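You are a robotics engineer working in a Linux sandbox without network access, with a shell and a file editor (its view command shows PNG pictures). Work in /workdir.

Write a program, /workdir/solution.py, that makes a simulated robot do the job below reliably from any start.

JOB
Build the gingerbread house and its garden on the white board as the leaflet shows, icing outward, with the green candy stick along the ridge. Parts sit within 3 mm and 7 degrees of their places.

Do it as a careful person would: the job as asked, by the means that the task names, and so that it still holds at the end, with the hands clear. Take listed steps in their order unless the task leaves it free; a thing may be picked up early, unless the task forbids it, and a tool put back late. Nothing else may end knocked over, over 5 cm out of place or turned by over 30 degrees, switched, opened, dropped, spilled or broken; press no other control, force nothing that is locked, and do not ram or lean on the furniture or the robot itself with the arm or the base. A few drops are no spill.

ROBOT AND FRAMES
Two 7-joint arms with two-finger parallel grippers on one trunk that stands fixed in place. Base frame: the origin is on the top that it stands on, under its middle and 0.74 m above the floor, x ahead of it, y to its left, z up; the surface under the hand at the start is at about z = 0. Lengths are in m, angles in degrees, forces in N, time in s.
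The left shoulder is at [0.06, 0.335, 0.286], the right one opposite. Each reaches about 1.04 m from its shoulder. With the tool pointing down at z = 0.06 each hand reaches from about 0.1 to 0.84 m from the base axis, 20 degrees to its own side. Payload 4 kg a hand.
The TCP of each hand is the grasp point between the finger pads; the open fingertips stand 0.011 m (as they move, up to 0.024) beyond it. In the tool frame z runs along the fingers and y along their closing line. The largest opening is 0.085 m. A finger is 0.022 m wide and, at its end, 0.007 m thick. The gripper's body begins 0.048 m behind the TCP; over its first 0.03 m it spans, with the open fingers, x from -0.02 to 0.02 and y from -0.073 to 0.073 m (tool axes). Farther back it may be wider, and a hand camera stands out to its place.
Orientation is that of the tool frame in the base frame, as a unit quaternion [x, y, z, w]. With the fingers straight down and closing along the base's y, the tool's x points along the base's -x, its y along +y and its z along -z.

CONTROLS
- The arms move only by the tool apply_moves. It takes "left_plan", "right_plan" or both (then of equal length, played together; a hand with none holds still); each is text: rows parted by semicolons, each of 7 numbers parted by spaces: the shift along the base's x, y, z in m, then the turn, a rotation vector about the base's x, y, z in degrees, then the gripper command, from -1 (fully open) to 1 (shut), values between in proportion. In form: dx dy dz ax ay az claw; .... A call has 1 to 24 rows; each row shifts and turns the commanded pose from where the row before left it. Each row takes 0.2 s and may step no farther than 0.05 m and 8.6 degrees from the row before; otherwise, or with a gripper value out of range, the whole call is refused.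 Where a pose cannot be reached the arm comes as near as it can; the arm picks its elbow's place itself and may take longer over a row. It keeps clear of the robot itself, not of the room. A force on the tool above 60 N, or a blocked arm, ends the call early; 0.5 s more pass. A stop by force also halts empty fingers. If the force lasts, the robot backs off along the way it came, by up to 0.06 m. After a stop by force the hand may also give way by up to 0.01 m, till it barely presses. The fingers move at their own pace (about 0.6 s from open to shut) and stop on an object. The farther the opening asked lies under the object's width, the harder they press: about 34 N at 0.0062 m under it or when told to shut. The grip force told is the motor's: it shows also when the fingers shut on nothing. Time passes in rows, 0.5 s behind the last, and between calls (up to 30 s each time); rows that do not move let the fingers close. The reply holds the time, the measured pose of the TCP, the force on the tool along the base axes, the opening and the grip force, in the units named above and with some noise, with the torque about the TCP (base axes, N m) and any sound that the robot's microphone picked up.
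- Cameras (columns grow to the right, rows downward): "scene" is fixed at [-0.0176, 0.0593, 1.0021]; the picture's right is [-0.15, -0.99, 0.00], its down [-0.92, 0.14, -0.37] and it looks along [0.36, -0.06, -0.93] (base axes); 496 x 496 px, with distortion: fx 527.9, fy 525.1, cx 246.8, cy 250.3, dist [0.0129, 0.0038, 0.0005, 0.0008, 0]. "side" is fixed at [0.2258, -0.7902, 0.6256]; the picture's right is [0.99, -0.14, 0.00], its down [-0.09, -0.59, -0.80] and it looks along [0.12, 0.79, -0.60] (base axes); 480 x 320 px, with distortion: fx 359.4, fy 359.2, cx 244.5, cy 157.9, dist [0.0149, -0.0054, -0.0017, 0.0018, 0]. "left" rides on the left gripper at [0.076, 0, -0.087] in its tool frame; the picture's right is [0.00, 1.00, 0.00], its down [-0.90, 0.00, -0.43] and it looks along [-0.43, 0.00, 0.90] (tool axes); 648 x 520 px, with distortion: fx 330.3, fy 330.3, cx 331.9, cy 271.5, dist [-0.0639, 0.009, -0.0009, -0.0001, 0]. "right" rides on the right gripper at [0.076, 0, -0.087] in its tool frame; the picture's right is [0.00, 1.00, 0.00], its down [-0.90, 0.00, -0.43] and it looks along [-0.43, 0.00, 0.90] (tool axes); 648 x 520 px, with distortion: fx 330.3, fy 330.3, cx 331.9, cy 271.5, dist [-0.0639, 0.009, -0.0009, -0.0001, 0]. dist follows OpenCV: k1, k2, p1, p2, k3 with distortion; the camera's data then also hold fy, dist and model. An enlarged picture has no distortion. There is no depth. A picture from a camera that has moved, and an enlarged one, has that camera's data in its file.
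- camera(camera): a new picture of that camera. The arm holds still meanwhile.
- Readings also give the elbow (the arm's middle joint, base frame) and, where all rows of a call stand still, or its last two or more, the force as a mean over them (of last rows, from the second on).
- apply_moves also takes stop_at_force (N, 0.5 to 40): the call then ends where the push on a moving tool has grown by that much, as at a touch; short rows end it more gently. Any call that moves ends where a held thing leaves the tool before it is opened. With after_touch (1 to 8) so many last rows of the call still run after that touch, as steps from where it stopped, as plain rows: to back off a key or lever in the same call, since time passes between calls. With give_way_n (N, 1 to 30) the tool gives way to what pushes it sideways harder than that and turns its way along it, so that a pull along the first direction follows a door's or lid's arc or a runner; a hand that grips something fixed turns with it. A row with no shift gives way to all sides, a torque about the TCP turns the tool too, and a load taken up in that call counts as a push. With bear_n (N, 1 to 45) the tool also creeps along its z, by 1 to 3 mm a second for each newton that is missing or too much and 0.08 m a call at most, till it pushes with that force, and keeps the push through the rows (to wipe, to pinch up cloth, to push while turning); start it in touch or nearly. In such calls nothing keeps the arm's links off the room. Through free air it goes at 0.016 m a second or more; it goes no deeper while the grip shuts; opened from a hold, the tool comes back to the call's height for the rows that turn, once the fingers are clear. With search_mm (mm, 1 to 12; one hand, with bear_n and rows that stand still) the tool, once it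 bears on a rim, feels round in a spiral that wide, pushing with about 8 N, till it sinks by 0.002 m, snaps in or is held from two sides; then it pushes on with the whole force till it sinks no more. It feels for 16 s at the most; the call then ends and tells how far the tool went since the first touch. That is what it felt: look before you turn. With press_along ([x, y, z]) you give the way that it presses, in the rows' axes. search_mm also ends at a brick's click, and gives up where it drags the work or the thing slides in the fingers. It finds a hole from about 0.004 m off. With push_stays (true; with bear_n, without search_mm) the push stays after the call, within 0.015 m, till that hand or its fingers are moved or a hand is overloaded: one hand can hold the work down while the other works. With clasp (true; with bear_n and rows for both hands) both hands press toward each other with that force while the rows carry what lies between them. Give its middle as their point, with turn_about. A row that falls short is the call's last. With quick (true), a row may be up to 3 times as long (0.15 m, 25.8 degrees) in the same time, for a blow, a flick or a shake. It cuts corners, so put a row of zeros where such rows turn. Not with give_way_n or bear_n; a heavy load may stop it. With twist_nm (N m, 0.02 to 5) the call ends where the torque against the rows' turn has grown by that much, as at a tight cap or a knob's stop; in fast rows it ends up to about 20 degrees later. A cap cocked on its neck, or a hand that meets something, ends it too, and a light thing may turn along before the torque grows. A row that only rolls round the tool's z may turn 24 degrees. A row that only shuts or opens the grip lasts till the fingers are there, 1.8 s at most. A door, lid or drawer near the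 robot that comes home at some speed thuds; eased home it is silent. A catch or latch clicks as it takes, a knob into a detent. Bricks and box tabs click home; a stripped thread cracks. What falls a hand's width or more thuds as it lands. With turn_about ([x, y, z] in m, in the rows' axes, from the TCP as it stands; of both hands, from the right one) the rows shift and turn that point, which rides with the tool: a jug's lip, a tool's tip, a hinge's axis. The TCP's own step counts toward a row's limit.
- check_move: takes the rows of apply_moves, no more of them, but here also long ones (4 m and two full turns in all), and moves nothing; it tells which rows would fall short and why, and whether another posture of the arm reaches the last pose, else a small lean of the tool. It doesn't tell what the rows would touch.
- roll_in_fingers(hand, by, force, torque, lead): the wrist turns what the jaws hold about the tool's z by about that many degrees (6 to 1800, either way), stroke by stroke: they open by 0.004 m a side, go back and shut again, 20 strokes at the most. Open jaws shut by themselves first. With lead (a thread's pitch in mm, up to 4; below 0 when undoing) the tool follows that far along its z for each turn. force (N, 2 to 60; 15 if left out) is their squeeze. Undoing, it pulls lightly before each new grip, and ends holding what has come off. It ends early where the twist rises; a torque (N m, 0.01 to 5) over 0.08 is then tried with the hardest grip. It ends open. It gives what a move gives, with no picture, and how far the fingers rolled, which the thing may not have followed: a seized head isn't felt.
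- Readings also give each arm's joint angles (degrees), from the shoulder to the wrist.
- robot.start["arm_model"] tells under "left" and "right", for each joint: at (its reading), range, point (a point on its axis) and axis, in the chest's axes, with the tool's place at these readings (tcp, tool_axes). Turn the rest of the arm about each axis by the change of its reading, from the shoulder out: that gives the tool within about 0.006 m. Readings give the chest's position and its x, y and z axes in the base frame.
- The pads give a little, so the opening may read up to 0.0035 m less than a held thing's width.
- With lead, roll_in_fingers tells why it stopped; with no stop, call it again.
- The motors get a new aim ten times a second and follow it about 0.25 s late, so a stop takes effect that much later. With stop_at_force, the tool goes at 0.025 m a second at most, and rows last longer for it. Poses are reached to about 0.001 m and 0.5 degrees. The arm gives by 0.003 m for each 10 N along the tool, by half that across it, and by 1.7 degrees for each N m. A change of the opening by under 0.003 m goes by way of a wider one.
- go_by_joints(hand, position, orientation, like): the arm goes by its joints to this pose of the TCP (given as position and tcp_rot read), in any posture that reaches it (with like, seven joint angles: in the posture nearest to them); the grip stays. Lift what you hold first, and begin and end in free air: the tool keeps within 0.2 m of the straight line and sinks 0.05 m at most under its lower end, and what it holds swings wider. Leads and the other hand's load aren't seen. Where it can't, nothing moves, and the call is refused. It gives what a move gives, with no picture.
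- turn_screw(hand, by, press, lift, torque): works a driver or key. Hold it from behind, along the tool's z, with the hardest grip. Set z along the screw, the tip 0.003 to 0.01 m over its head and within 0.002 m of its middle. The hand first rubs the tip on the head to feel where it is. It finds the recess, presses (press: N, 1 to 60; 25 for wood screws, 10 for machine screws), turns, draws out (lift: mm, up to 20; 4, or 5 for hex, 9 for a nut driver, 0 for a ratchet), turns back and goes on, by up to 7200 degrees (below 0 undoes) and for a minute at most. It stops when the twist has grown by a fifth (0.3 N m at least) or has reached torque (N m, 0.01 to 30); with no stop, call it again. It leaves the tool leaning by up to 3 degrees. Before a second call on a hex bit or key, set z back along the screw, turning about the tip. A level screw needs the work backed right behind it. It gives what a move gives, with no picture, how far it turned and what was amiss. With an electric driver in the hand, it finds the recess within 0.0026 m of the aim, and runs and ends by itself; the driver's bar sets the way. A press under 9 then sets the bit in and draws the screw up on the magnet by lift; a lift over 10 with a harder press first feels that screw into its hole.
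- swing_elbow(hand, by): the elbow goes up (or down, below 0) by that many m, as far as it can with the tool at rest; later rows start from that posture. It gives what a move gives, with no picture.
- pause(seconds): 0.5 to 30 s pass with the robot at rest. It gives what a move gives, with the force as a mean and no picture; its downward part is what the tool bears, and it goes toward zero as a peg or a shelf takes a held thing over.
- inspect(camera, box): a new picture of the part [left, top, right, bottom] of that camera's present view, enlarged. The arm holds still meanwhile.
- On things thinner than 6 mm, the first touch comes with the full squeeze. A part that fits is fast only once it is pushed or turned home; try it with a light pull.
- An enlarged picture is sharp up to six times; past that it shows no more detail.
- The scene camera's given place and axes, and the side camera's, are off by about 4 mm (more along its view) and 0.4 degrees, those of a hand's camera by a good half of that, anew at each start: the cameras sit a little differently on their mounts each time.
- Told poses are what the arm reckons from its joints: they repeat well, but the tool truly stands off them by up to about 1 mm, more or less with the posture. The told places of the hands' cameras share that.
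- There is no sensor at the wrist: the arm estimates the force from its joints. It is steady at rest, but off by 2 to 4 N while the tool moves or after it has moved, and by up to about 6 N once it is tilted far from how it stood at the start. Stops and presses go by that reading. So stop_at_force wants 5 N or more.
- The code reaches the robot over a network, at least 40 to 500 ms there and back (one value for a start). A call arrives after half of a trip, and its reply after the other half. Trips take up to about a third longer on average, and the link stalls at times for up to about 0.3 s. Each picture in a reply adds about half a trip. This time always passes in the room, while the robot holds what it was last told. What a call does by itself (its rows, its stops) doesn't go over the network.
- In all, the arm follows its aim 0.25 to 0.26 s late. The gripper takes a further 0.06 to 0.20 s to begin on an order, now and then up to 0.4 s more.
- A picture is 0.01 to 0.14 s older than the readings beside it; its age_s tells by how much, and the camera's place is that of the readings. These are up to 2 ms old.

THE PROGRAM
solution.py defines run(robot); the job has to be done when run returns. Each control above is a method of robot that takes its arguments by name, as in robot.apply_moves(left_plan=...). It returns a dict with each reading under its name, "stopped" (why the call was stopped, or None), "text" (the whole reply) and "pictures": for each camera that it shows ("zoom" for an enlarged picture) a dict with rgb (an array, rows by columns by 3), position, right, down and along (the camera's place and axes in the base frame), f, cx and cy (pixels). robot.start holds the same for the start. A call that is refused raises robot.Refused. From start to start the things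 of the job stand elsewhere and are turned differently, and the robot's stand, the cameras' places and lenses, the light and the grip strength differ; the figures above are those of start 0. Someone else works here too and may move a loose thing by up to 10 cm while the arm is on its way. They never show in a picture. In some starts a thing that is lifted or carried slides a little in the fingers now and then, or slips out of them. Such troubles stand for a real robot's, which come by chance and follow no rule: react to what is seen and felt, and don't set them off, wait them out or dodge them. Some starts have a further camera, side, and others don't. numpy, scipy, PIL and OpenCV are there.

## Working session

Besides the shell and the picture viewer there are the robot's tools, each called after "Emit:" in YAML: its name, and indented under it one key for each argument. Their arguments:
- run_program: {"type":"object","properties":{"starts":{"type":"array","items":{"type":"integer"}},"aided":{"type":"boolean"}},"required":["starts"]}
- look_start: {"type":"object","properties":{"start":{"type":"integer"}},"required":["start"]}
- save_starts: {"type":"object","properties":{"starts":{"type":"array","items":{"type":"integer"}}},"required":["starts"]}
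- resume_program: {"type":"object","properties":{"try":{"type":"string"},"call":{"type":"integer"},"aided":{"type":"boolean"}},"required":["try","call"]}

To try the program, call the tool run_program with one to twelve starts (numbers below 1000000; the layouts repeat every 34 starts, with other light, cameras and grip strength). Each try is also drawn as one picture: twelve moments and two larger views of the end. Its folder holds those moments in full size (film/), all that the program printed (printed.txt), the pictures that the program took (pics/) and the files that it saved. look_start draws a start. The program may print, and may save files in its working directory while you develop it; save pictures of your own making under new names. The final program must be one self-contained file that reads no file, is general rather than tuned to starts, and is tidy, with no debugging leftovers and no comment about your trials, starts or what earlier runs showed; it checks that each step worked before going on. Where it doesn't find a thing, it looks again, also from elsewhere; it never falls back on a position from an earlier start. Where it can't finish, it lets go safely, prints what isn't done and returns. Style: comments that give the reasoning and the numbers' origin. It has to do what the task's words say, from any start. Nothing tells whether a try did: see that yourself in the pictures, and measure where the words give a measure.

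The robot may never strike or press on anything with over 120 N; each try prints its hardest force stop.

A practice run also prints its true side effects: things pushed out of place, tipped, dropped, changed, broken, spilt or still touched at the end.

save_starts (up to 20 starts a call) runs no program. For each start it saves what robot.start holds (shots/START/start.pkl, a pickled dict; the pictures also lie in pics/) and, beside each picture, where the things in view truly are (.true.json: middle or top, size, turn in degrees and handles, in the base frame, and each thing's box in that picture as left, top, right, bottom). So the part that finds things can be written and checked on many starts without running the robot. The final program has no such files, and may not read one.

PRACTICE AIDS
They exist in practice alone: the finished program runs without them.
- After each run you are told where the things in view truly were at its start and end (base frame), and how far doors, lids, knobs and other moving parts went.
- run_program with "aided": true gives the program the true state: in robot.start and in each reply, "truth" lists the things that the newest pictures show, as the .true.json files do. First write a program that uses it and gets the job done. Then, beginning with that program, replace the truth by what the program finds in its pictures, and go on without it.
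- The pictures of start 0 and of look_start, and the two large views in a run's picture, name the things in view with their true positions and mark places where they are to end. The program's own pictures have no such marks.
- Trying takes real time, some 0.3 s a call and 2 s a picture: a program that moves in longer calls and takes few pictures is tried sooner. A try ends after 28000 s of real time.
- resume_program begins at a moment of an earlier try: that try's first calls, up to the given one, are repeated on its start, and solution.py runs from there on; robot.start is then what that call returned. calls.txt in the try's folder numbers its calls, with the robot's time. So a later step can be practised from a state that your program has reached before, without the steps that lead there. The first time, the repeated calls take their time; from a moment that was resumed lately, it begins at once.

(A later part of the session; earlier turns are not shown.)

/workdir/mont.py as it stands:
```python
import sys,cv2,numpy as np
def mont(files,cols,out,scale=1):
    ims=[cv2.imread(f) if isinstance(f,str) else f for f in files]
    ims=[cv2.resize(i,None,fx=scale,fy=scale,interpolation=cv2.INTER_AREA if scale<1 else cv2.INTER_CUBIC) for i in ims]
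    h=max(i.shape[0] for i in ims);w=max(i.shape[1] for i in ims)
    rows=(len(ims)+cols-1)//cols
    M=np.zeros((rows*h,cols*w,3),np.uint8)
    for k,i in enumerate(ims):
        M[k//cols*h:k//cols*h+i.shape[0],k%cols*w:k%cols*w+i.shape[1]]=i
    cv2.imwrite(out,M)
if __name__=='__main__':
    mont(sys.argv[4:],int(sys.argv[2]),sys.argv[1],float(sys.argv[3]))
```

View /workdir/v/m1.png

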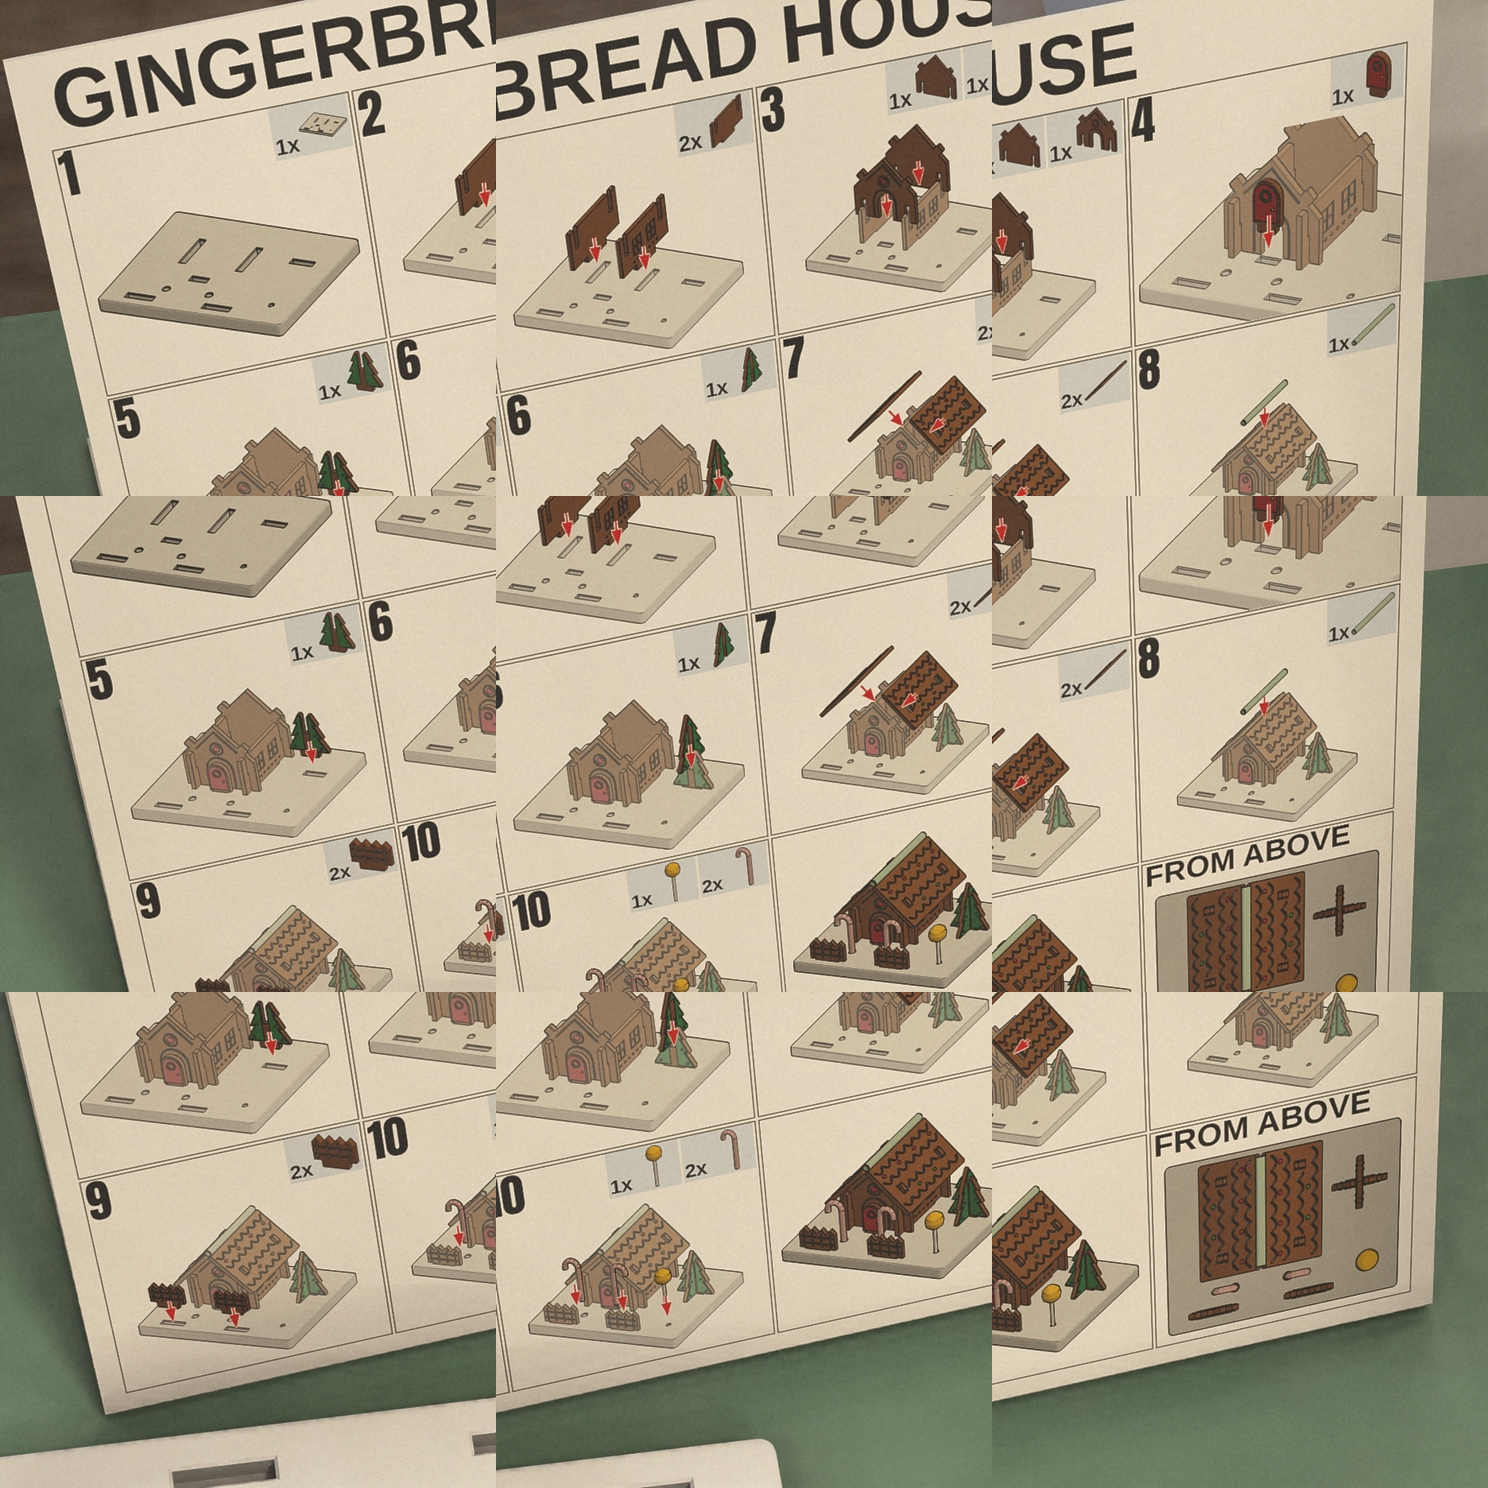

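View /workdir/v/m2.png

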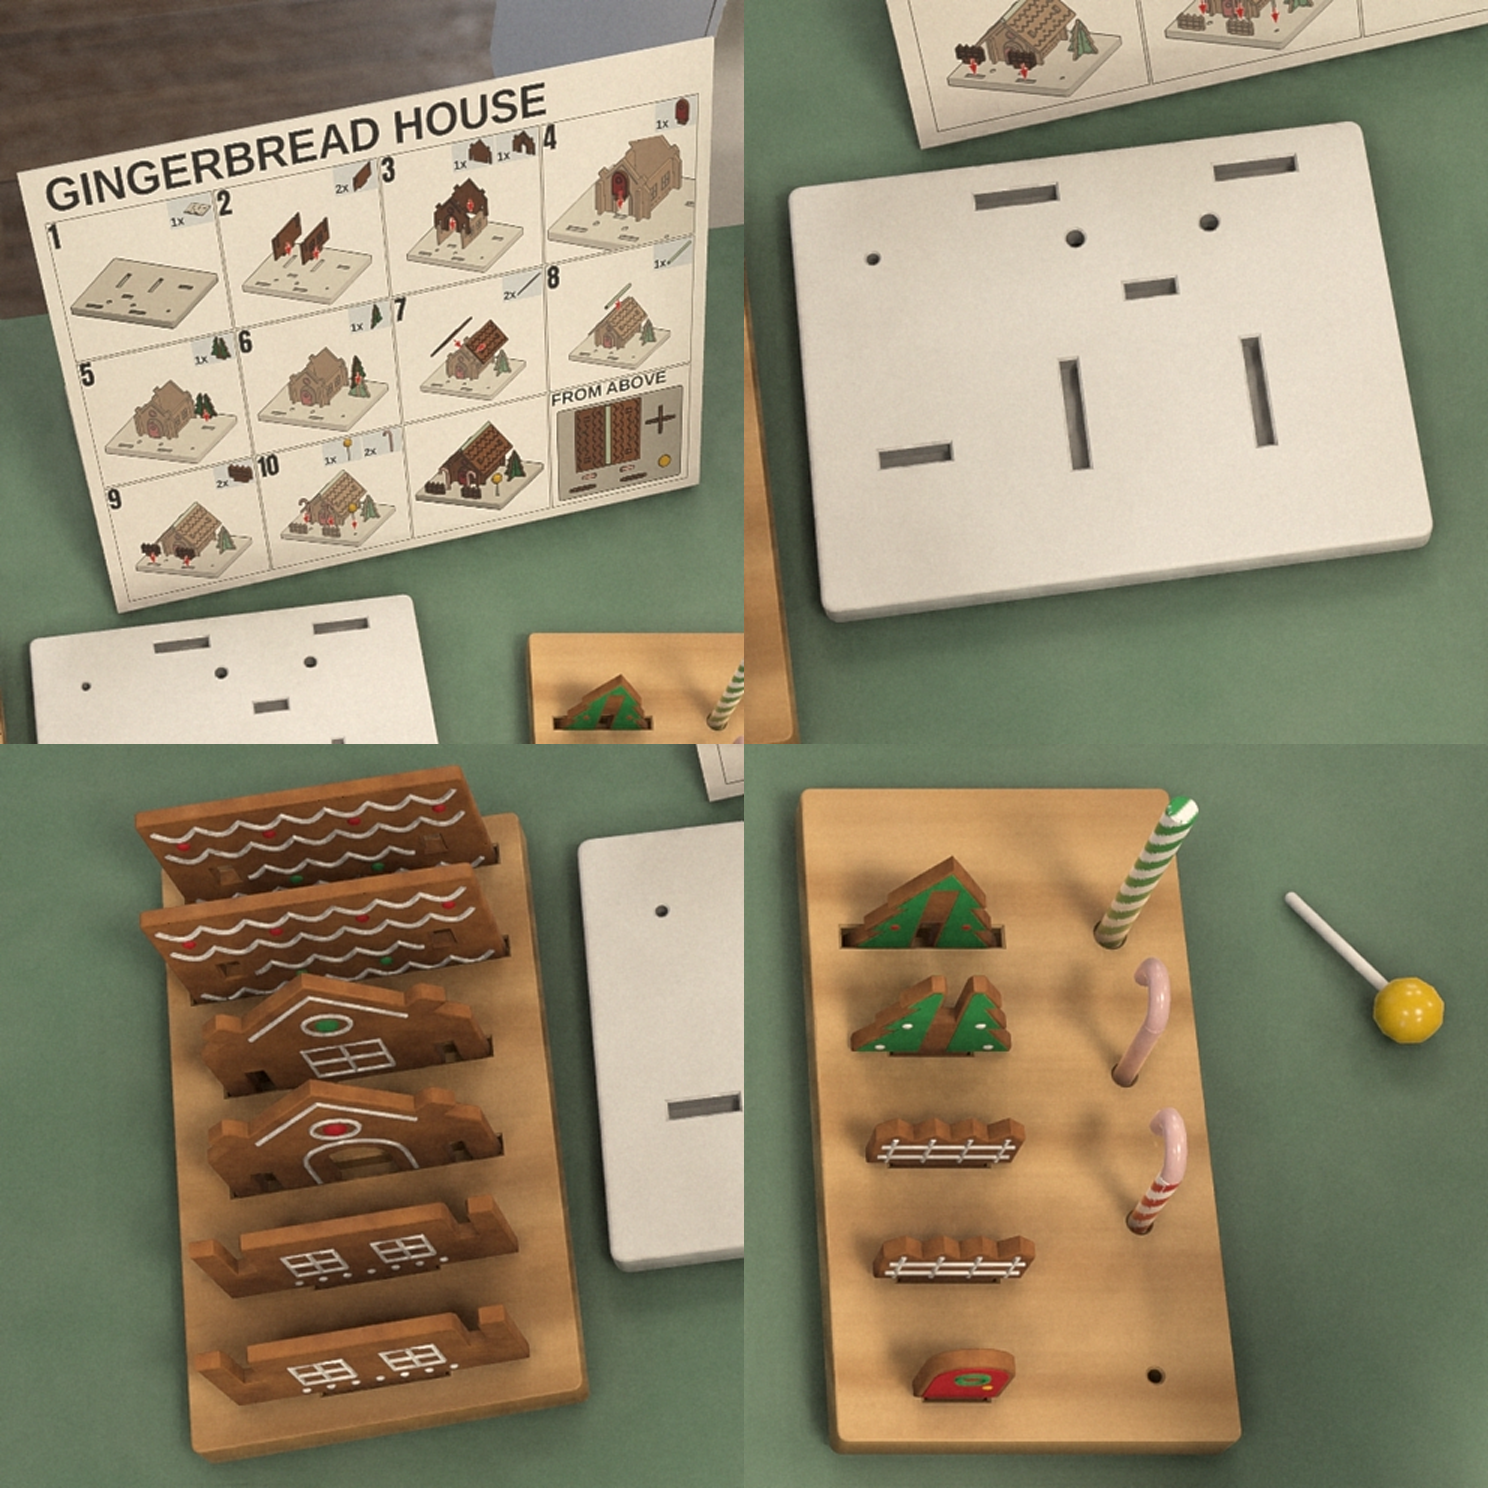

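View /workdir/runs/003_start0/film.png

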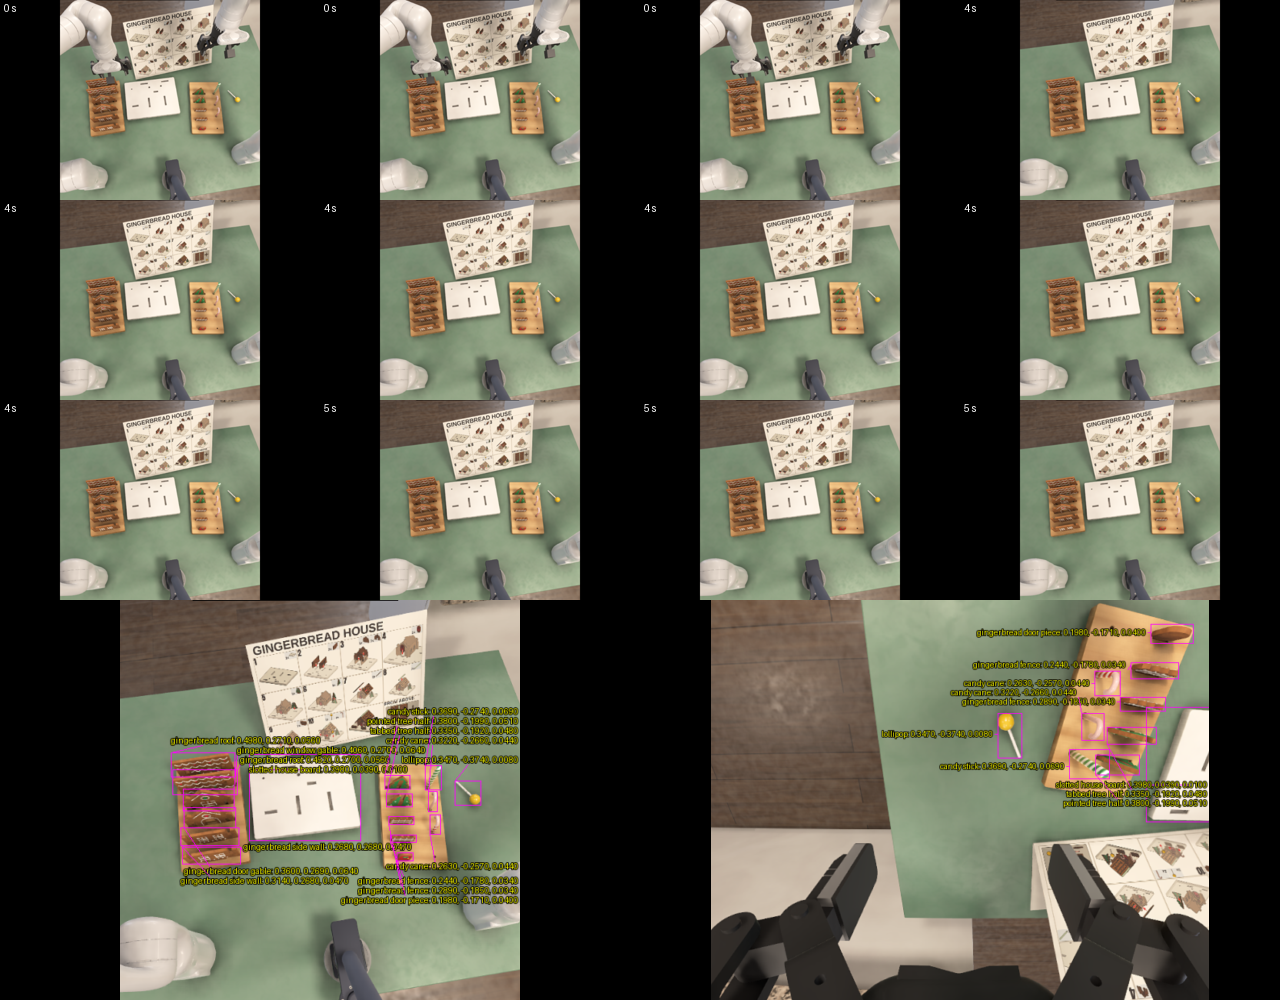

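```bash
cd /workdir; python3 mont.py v/m1.png 4 1 $(for i in 12 13 14 15 16 17 18 19 20 21 22 23; do echo shots/$i/pics/000_scene.png; done); python3 mont.py v/m2.png 4 1 $(for i in 24 25 26 27 28 29 30 31 32 33 34 35; do echo shots/$i/pics/000_scene.png; done); grep -h -o '{"name": "lollipop"[^}]*}' shots/*/pics/000_scene.true.json | cut -c20-130
```

```text
, "centre": [0.347, -0.374, 0.008], "size": [0.026, 0.026, 0.08], "yaw": -66.0, "tilt": 81, "foot_top_z": [-0.0
, "centre": [0.427, -0.103, 0.008], "size": [0.026, 0.026, 0.08], "yaw": -52.0, "tilt": 81, "foot_top_z": [-0.0
, "centre": [0.441, -0.142, 0.008], "size": [0.026, 0.026, 0.08], "yaw": 27.0, "tilt": 81, "foot_top_z": [-0.01
, "centre": [0.241, -0.517, 0.008], "size": [0.026, 0.026, 0.08], "yaw": -94.0, "tilt": 81, "foot_top_z": [-0.0
, "centre": [0.084, 0.106, 0.008], "size": [0.026, 0.026, 0.08], "yaw": -121.0, "tilt": 81, "foot_top_z": [-0.0
, "centre": [0.194, -0.273, 0.008], "size": [0.026, 0.026, 0.08], "yaw": 11.0, "tilt": 81, "foot_top_z": [-0.01
, "centre": [0.256, -0.387, 0.008], "size": [0.026, 0.026, 0.08], "yaw": 41.0, "tilt": 81, "foot_top_z": [-0.01
, "centre": [0.09, -0.229, 0.008], "size": [0.026, 0.026, 0.08], "yaw": 135.0, "tilt": 81, "foot_top_z": [-0.01
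, "centre": [0.109, 0.04, 0.009], "size": [0.026, 0.026, 0.08], "yaw": 105.0, "tilt": 81, "foot_top_z": [-0.011
, "centre": [0.206, -0.487, 0.008], "size": [0.026, 0.026, 0.08], "yaw": 133.0, "tilt": 81, "foot_top_z": [-0.0
, "centre": [0.433, -0.521, 0.009], "size": [0.026, 0.026, 0.08], "yaw": 37.0, "tilt": 81, "foot_top_z": [-0.01
, "centre": [0.366, -0.492, 0.008], "size": [0.026, 0.026, 0.08], "yaw": -97.0, "tilt": 81, "foot_top_z": [-0.0
, "centre": [0.326, -0.35, 0.008], "size": [0.026, 0.026, 0.08], "yaw": 145.0, "tilt": 81, "foot_top_z": [-0.01
, "centre": [0.202, -0.095, 0.008], "size": [0.026, 0.026, 0.08], "yaw": -137.0, "tilt": 81, "foot_top_z": [-0.
, "centre": [0.122, -0.1, 0.008], "size": [0.026, 0.026, 0.08], "yaw": -15.0, "tilt": 81, "foot_top_z": [-0.013
, "centre": [0.023, -0.154, 0.008], "size": [0.026, 0.026, 0.08], "yaw": 130.0, "tilt": 81, "foot_top_z": [-0.0
, "centre": [0.119, -0.024, 0.008], "size": [0.026, 0.026, 0.08], "yaw": 149.0, "tilt": 81, "foot_top_z": [-0.0
, "centre": [0.452, -0.533, 0.008], "size": [0.026, 0.026, 0.08], "yaw": -138.0, "tilt": 81, "foot_top_z": [-0.
, "centre": [0.411, -0.108, 0.008], "size": [0.026, 0.026, 0.08], "yaw": 82.0, "tilt": 81, "foot_top_z": [-0.01
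, "centre": [0.397, -0.352, 0.062], "size": [0.026, 0.026, 0.08], "yaw": 118.0, "tilt": 180, "foot_top_z": [0.0
, "centre": [0.141, -0.037, 0.008], "size": [0.026, 0.026, 0.08], "yaw": -163.0, "tilt": 81, "foot_top_z": [-0.
, "centre": [0.475, -0.451, 0.008], "size": [0.026, 0.026, 0.08], "yaw": -37.0, "tilt": 81, "foot_top_z": [-0.0
, "centre": [0.369, -0.164, 0.008], "size": [0.026, 0.026, 0.08], "yaw": -100.0, "tilt": 81, "foot_top_z": [-0.
, "centre": [0.072, 0.131, 0.008], "size": [0.026, 0.026, 0.08], "yaw": 62.0, "tilt": 81, "foot_top_z": [-0.013
, "centre": [0.407, -0.38, 0.008], "size": [0.026, 0.026, 0.08], "yaw": 51.0, "tilt": 81, "foot_top_z": [-0.013
, "centre": [0.45, -0.128, 0.008], "size": [0.026, 0.026, 0.08], "yaw": -132.0, "tilt": 81, "foot_top_z": [-0.0
, "centre": [0.155, 0.091, 0.008], "size": [0.026, 0.026, 0.08], "yaw": -86.0, "tilt": 81, "foot_top_z": [-0.01
, "centre": [0.03, -0.119, 0.008], "size": [0.026, 0.026, 0.08], "yaw": -79.0, "tilt": 81, "foot_top_z": [-0.01
, "centre": [0.347, -0.374, 0.008], "size": [0.026, 0.026, 0.08], "yaw": -66.0, "tilt": 81, "foot_top_z": [-0.0
, "centre": [0.427, -0.103, 0.008], "size": [0.026, 0.026, 0.08], "yaw": -52.0, "tilt": 81, "foot_top_z": [-0.0
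, "centre": [0.157, -0.208, 0.008], "size": [0.026, 0.026, 0.08], "yaw": -130.0, "tilt": 81, "foot_top_z": [-0.
, "centre": [0.085, -0.426, 0.008], "size": [0.026, 0.026, 0.08], "yaw": 126.0, "tilt": 81, "foot_top_z": [-0.0
, "centre": [0.136, -0.079, 0.008], "size": [0.026, 0.026, 0.08], "yaw": 85.0, "tilt": 81, "foot_top_z": [-0.01
, "centre": [0.488, -0.202, 0.008], "size": [0.026, 0.026, 0.08], "yaw": -64.0, "tilt": 81, "foot_top_z": [-0.0
, "centre": [0.044, -0.168, 0.008], "size": [0.026, 0.026, 0.08], "yaw": -73.0, "tilt": 81, "foot_top_z": [-0.0
, "centre": [0.136, 0.015, 0.008], "size": [0.026, 0.026, 0.08], "yaw": 6.0, "tilt": 81, "foot_top_z": [-0.013,
```

View /workdir/v/m1.png

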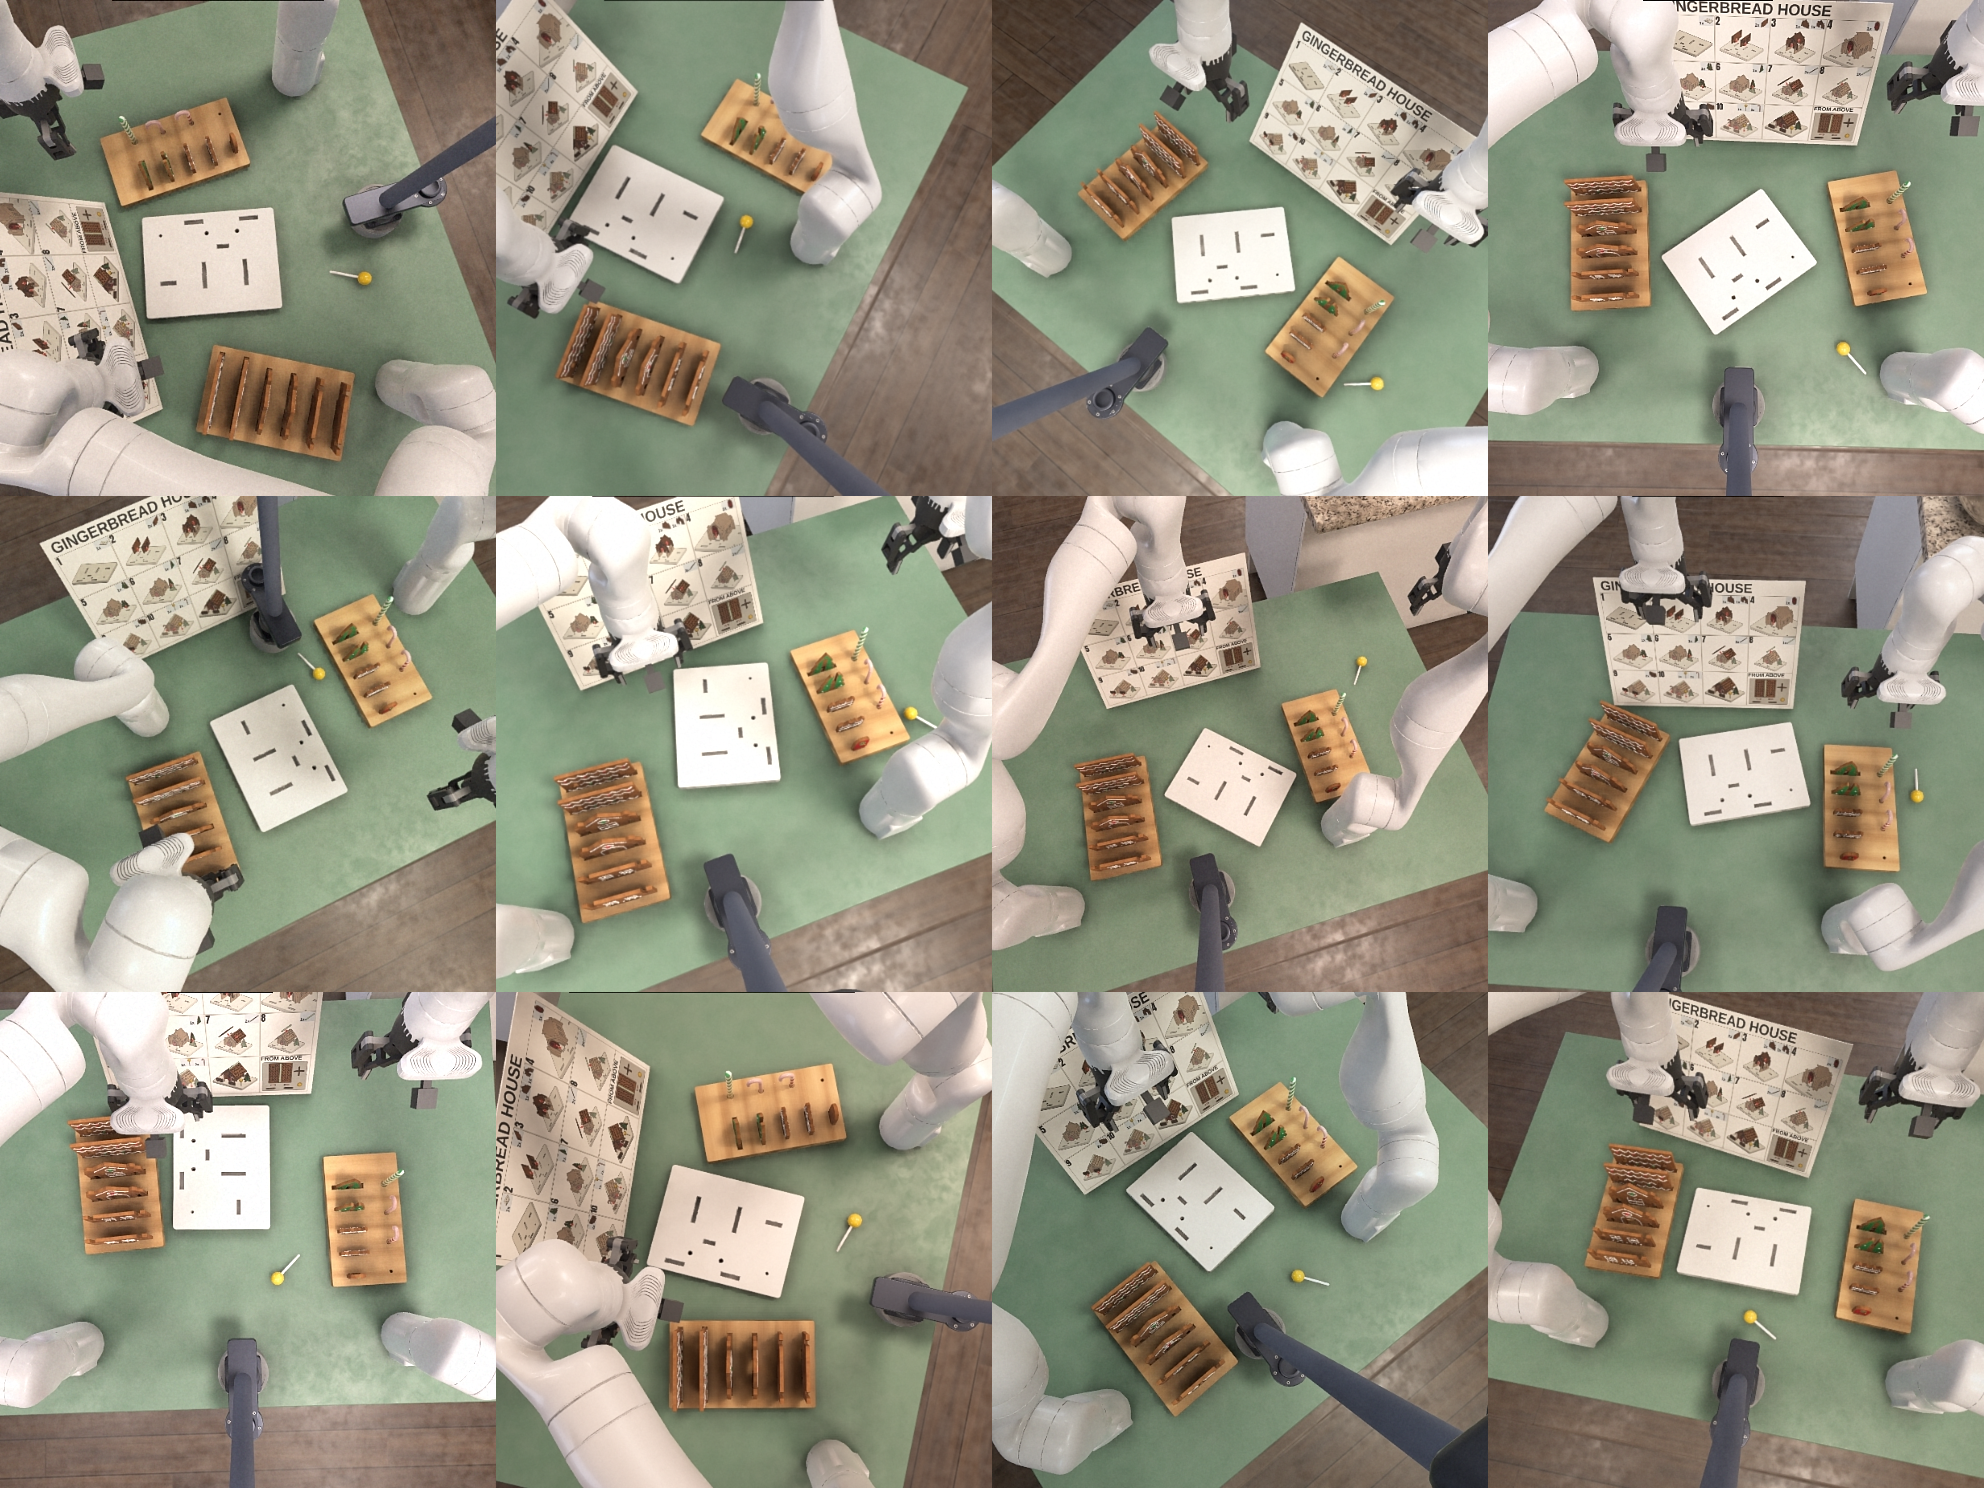

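View /workdir/v/m2.png

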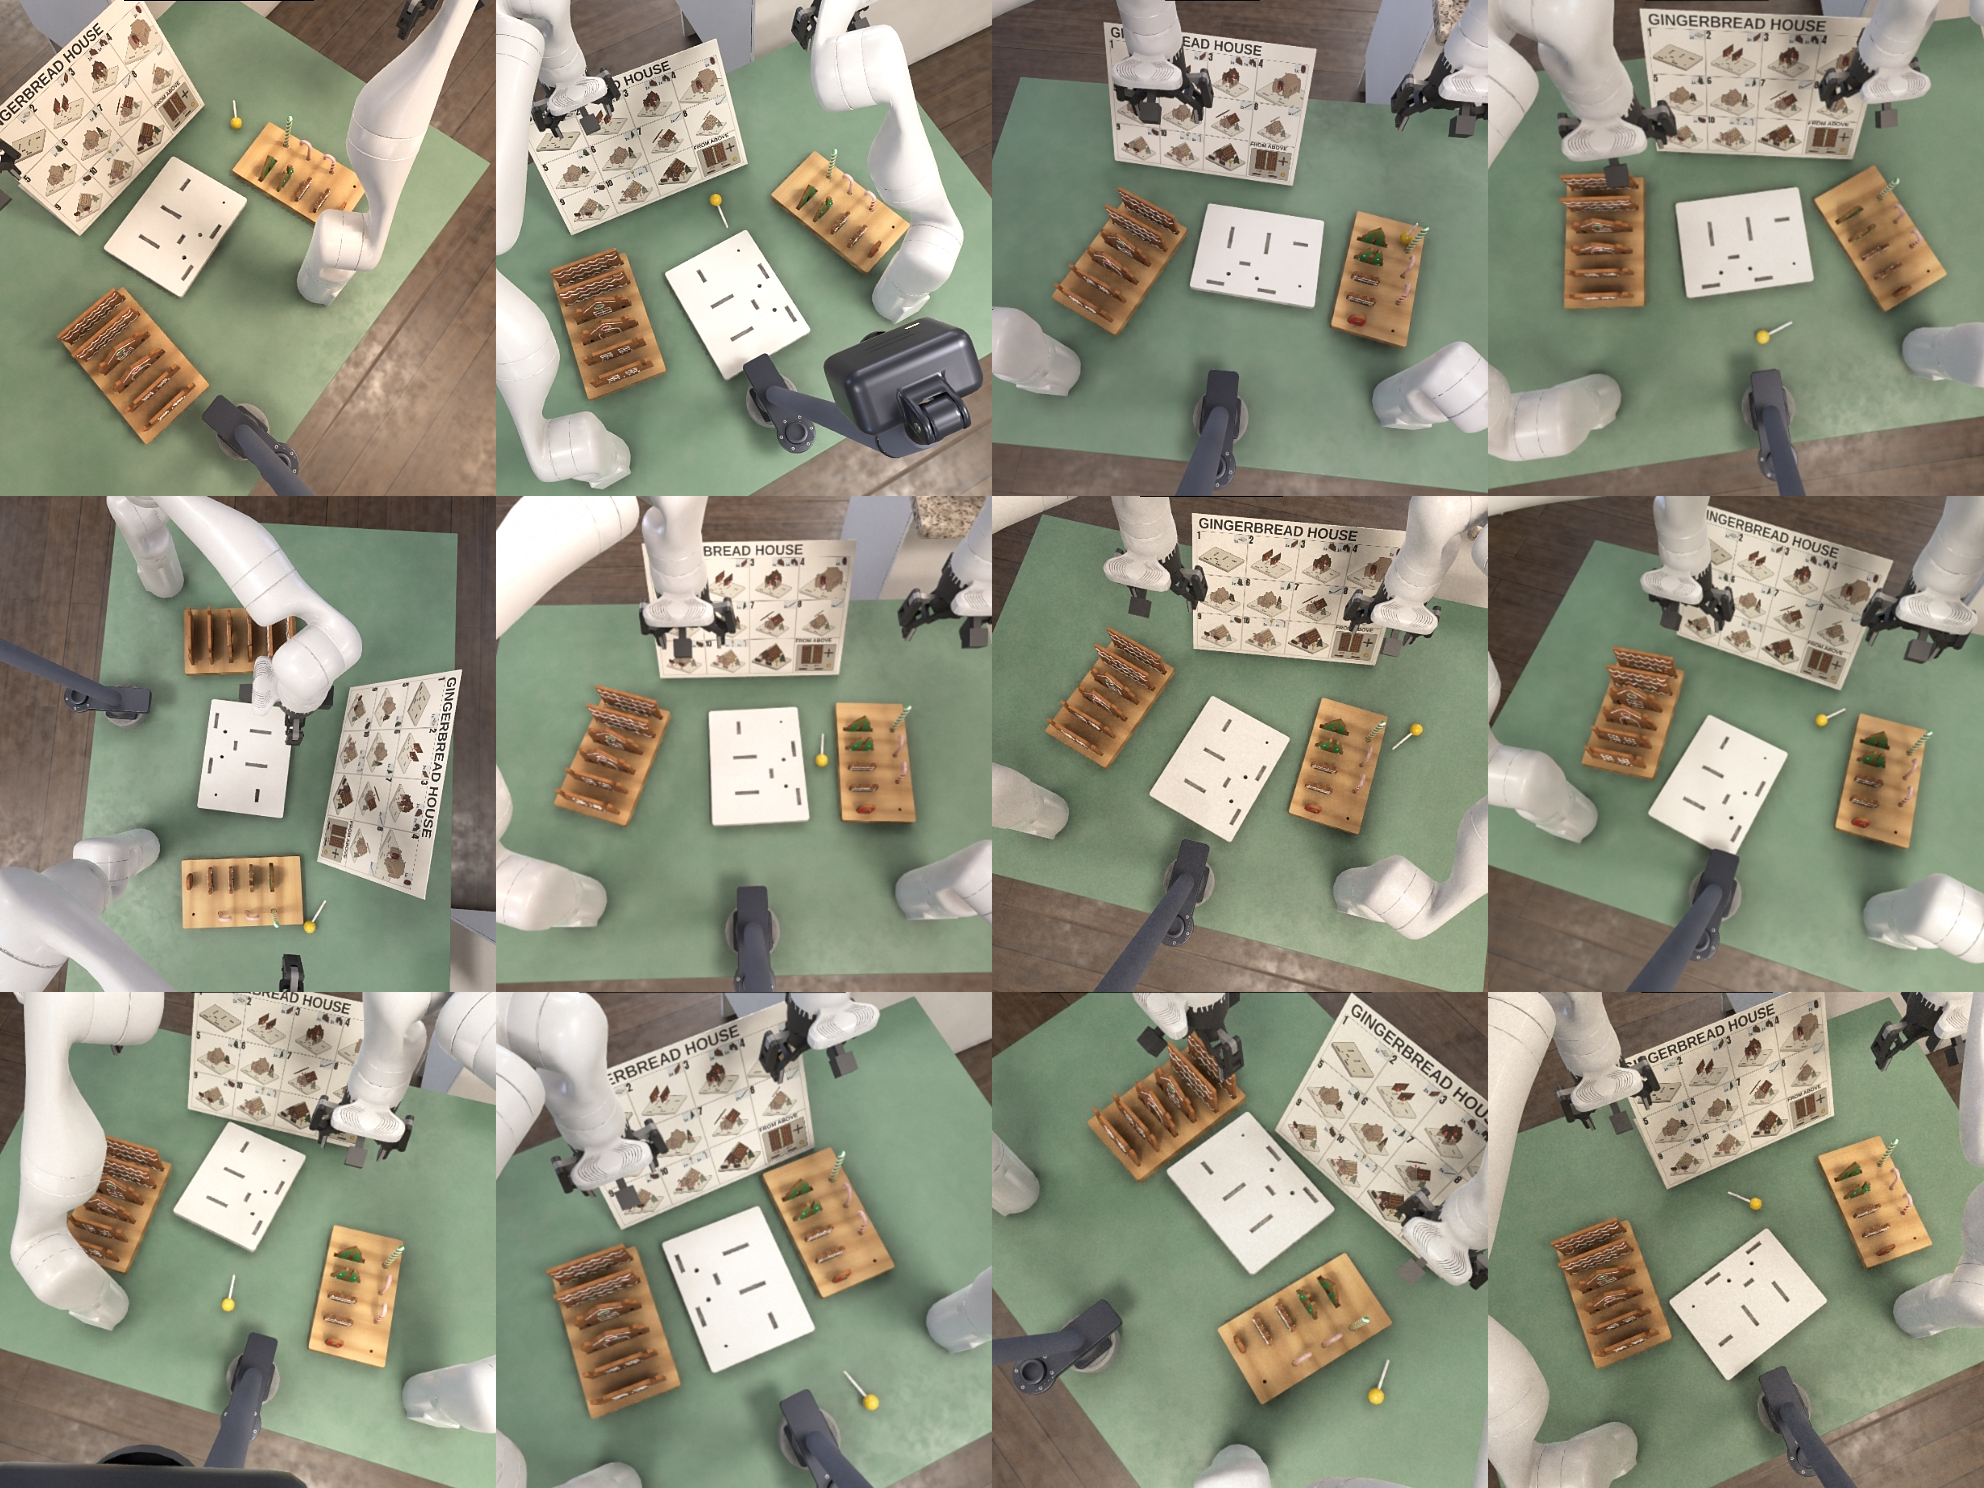

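```bash
cd /workdir; cat > rb.py <<'E'
"""dev helpers"""
import numpy as np, pickle, time
from scipy.spatial.transform import Rotation as Rot
np.set_printoptions(precision=4,suppress=True,linewidth=200)
def rz(d): return Rot.from_euler('z',d,degrees=True).as_matrix()
def ry(d): return Rot.from_euler('y',d,degrees=True).as_matrix()
def rx(d): return Rot.from_euler('x',d,degrees=True).as_matrix()
DOWN=np.diag([-1.,1,-1])
CP=np.array([0.076,0,-0.087]); CA=np.array([-0.43,0,0.903])
class Bot:
    def __init__(s,robot):
        s.r=robot; s.last=robot.start; s.claw={'left':-1,'right':-1}; s.log=[]
    def pose(s,h):
        return np.array(s.last[h+'_position']),Rot.from_quat(s.last[h+'_tcp_rot']).as_matrix()
    def call(s,h,rows,**k):
        t=time.time()
        r=s.r.apply_moves(**{h+'_plan':';'.join(' '.join('%.5f'%x for x in w) for w in rows)},**k)
        s.last=r
        if r['stopped']: print('STOPPED',r['stopped'])
        return r
    def move(s,h,p,R=None,step=0.045,ang=8,claw=None,fix=True,**k):
        p0,R0=s.pose(h)
        if R is None:R=R0
        if claw is not None:s.claw[h]=claw
        d=np.array(p)-p0; w=Rot.from_matrix(R@R0.T).as_rotvec(degrees=True)
        n=max(1,int(np.ceil(max(np.linalg.norm(d)/step,np.linalg.norm(w)/ang))))
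        rows=[[*(d/n),*(w/n),s.claw[h]]]*n
        while rows:
            r=s.call(h,rows[:24],**k); rows=rows[24:]
            if r['stopped']:break
        p1,R1=s.pose(h)
        print('move',h,np.array(p),'err mm',(p1-p)*1e3,'deg',Rot.from_matrix(R1@R.T).as_rotvec(degrees=True).round(2),'t',r['clock'],'q',r[h+'_joint angles'],'F',r[h+'_ft_force'])
        return r
    def grip(s,h,c):
        s.claw[h]=c
        r=s.call(h,[[0,0,0,0,0,0,c]])
        print('grip',c,r[h+'_gripper_width'],r[h+'_grasp_force'],r[h+'_ft_force'],r['clock'])
        return r
    def shot(s,c,box=None,tag=None):
        r=s.r.camera(camera=c) if box is None else s.r.inspect(camera=c,box=[int(x) for x in box])
        p=dict(r['pictures'][c if box is None else 'zoom']); p['cam']=c; p['tag']=tag; p['box']=box
        p['state']={k:v for k,v in s.last.items() if k not in('pictures','text','arm_model','truth')}
        p['truth']=r.get('truth')
        s.log.append(p); return p
    def save(s,name): pickle.dump(s.log,open(name,'wb'))
    def look(s,h,target,dist,yaw,tilt=0):
        R=rz(yaw)@ry(-tilt)@DOWN
        p=np.array(target)-R@(CP+CA*dist)
        return s.move(h,p,R)
E
cat > solution.py <<'E'
import sys; sys.path.insert(0,'/workdir')
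from rb import *
import os
def run(robot):
    print(os.getcwd())
    b=Bot(robot); t0=time.time()
    r=robot.apply_moves(right_plan=";".join(["-0.01 -0.04 0.0 0 0 0 -1"]*6)); print(r['text'], r.keys()); b.last=r
    h='left'; B=[0.398,0.039,0.02]
    for yaw,tilt,dist in ((0,0,.27),(0,-20,.24),(45,0,.25),(90,0,.27),(90,-20,.22),(135,-10,.27),(60,-10,.35),(-20,-10,.25),(-70,-10,.25),(-90,-20,.25),(-10,10,.25)):
        b.look(h,np.array(B)+rz(yaw)@[0.03,0,0],dist,yaw,tilt); print(time.time()-t0)
        p=b.shot(h,tag='board'); print(time.time()-t0)
        b.shot(h,[110,20,550,373],tag='boardz')
    b.look(h,[0.45,0.03,0.02],0.16,0,-10)
    b.shot(h); 
    for box in ([150,150,310,280],[330,150,490,280],[250,200,410,330]): b.shot(h,box)
    b.look(h,[0.60,-0.12,0.08],0.22,0,25)
    b.shot(h); b.shot(h,[110,20,550,373])
    b.save('ex1.pkl')
E
```

```text
(no output)
```

Emit:
run_program:
  starts: [0]

```text
start 0: the program ran to its end; ended at 31 s after 42 calls; force stops 0; side effects: none; picture: runs/004_start0/film.png
truly, at the start (base frame, m): slotted house board middle [0.398, 0.039, 0.01], turned 89.0 degrees; gingerbread side wall middle [0.268, 0.268, 0.047], turned -89.0 degrees; gingerbread door gable middle [0.36, 0.269, 0.064], turned -89.0 degrees; gingerbread roof middle [0.452, 0.27, 0.056], turned -89.0 degrees; gingerbread fence middle [0.244, -0.178, 0.034], turned -99.0 degrees; candy cane middle [0.263, -0.257, 0.044], turned -9.0 degrees; gingerbread side wall middle [0.314, 0.268, 0.047], turned -89.0 degrees; gingerbread window gable middle [0.406, 0.27, 0.064], turned -89.0 degrees; gingerbread roof middle [0.498, 0.271, 0.056], turned -89.0 degrees; gingerbread fence middle [0.289, -0.185, 0.034], turned -99.0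 degrees; candy cane middle [0.322, -0.266, 0.044], turned -9.0 degrees; gingerbread door piece middle [0.198, -0.171, 0.04], turned -99.0 degrees; tabbed tree half middle [0.335, -0.192, 0.048], turned -99.0 degrees; pointed tree half middle [0.38, -0.199, 0.051], turned -99.0 degrees; lollipop middle [0.347, -0.374, 0.008], turned -66.0 degrees; candy stick middle [0.369, -0.274, 0.069], turned -9.0 degrees
truly, at the end (base frame, m): slotted house board middle [0.398, 0.039, 0.01], turned 89.0 degrees; gingerbread side wall middle [0.268, 0.268, 0.047], turned -89.0 degrees; gingerbread door gable middle [0.36, 0.269, 0.064], turned -89.0 degrees; gingerbread roof middle [0.452, 0.27, 0.056], turned -89.0 degrees; gingerbread fence middle [0.244, -0.178, 0.034], turned -99.0 degrees; candy cane middle [0.263, -0.257, 0.044], turned -9.0 degrees; gingerbread side wall middle [0.314, 0.268, 0.047], turned -89.0 degrees; gingerbread window gable middle [0.406, 0.27, 0.064], turned -89.0 degrees; gingerbread roof middle [0.498, 0.271, 0.056], turned -89.0 degrees; gingerbread fence middle [0.289, -0.185, 0.034], turned -99.0 degrees; candy cane middle [0.322, -0.266, 0.044], turned -9.0 degrees; gingerbread door piece middle [0.198, -0.171, 0.04], turned -99.0 degrees; tabbed tree half middle [0.335, -0.192, 0.048], turned -99.0 degrees; pointed tree half middle [0.38, -0.199, 0.051], turned -99.0 degrees; lollipop middle [0.347, -0.374, 0.008], turned -66.0 degrees; candy stick middle [0.369, -0.274, 0.069], turned -9.0 degrees
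 axes', 'pictures'])
move left [0.3879 0.039  0.1768] err mm [-0.2   0.4   0.89] deg [0.   0.   0.11] t 3.9 q [17.6, 29.9, -35.2, 98.5, 19.8, 57.9, 120.1] F [-1.3, 1.3, 0.9]
4.283752918243408
5.711041688919067
move left [0.4468 0.039  0.1512] err mm [-0.5072 -0.6    -0.2999] deg [-0.06 -0.08 -0.34] t 6.1 q [12.8, 49.5, -36.0, 72.5, 13.6, 80.3, 134.3] F [0.5, 1.9, 0.3]
8.729799509048462
10.516367435455322
move left [0.3969 0.0379 0.1588] err mm [ 1.0607 -0.2393  0.25  ] deg [-0.34  0.23  0.18] t 8.3 q [25.1, 29.9, -22.4, 98.7, 13.1, 54.0, 82.2] F [0.1, -1.1, -0.8]
13.908786058425903
15.277765989303589
move left [0.398  0.0289 0.1768] err mm [ 0.2  -0.2  -0.21] deg [0.   0.   0.16] t 10.3 q [35.0, 27.6, -9.6, 96.3, 5.4, 56.6, 43.4] F [-0.4, 1.0, 0.4]
18.246768712997437
19.46579909324646
move left [0.398  0.0897 0.1313] err mm [-0.7    -0.7117 -0.0877] deg [ 0.29 -0.23 -0.37] t 11.8 q [3.7, 26.3, -24.3, 117.6, -14.5, 30.5, 77.4] F [0.0, 2.0, -0.2]
22.04478693008423
23.57045269012451
move left [0.3855 0.0515 0.1814] err mm [-0.1566  1.2566  0.209 ] deg [-0.03  0.22  0.4 ] t 13.8 q [54.0, 18.4, 18.6, 111.6, -11.0, 41.6, 15.4] F [-2.0, 1.6, -0.8]
26.53134250640869
27.80622124671936
move left [0.3962 0.0359 0.2585] err mm [ 0.597  -0.5875 -0.007 ] deg [ 0.02  0.07 -0.19] t 16.6 q [35.4, 20.7, 1.7, 91.0, -11.4, 68.2, 90.6] F [0.1, -0.1, -0.4]
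31.238495588302612
32.41053915023804
move left [0.4197 0.0311 0.1621] err mm [-0.3808  0.2912  0.488 ] deg [0.05 0.36 0.  ] t 19.4 q [28.8, 37.3, -14.6, 83.6, 5.3, 69.8, 156.5] F [0.9, 1.9, -1.3]
36.12177586555481
37.39046931266785
move left [0.4059 0.0173 0.1621] err mm [0.7088 0.0808 0.088 ] deg [-0.25 -0.16 -0.06] t 21.6 q [16.1, 46.6, -53.2, 84.3, 37.9, 78.2, 175.4] F [-1.4, 1.8, 0.7]
40.599036693573
41.86612153053284
move left [ 0.398  -0.0089  0.1612] err mm [-0.1   -0.345 -0.056] deg [-0.12 -0.   -0.  ] t 23.1 q [21.4, 67.8, -82.6, 74.6, 65.2, 109.1, 175.4] F [-1.7, 0.9, 0.6]
44.58104991912842
45.68754434585571
move left [0.3733 0.0434 0.1512] err mm [0.1336 1.2388 0.1278] deg [-0.17 -0.01  0.08] t 26.1 q [-1.0, 51.3, -82.1, 111.4, 65.5, 71.3, 84.9] F [0.3, -0.9, 1.1]
49.32860255241394
50.7914822101593
move left [0.4671 0.03   0.0754] err mm [ 0.1281 -1.2     0.0435] deg [0.  0.1 0. ] t 28.2 q [1.3, 70.3, -74.8, 80.5, 57.7, 81.6, 104.7] F [-1.1, 2.1, -0.1]
move left [ 0.536  -0.12    0.1733] err mm [ 0.6469  1.3    -0.3376] deg [-0.31  0.18 -0.19] t 31.0 q [24.1, 59.0, -65.4, 72.6, 77.8, 78.4, 89.0] F [-1.5, 0.0, 0.9]
```

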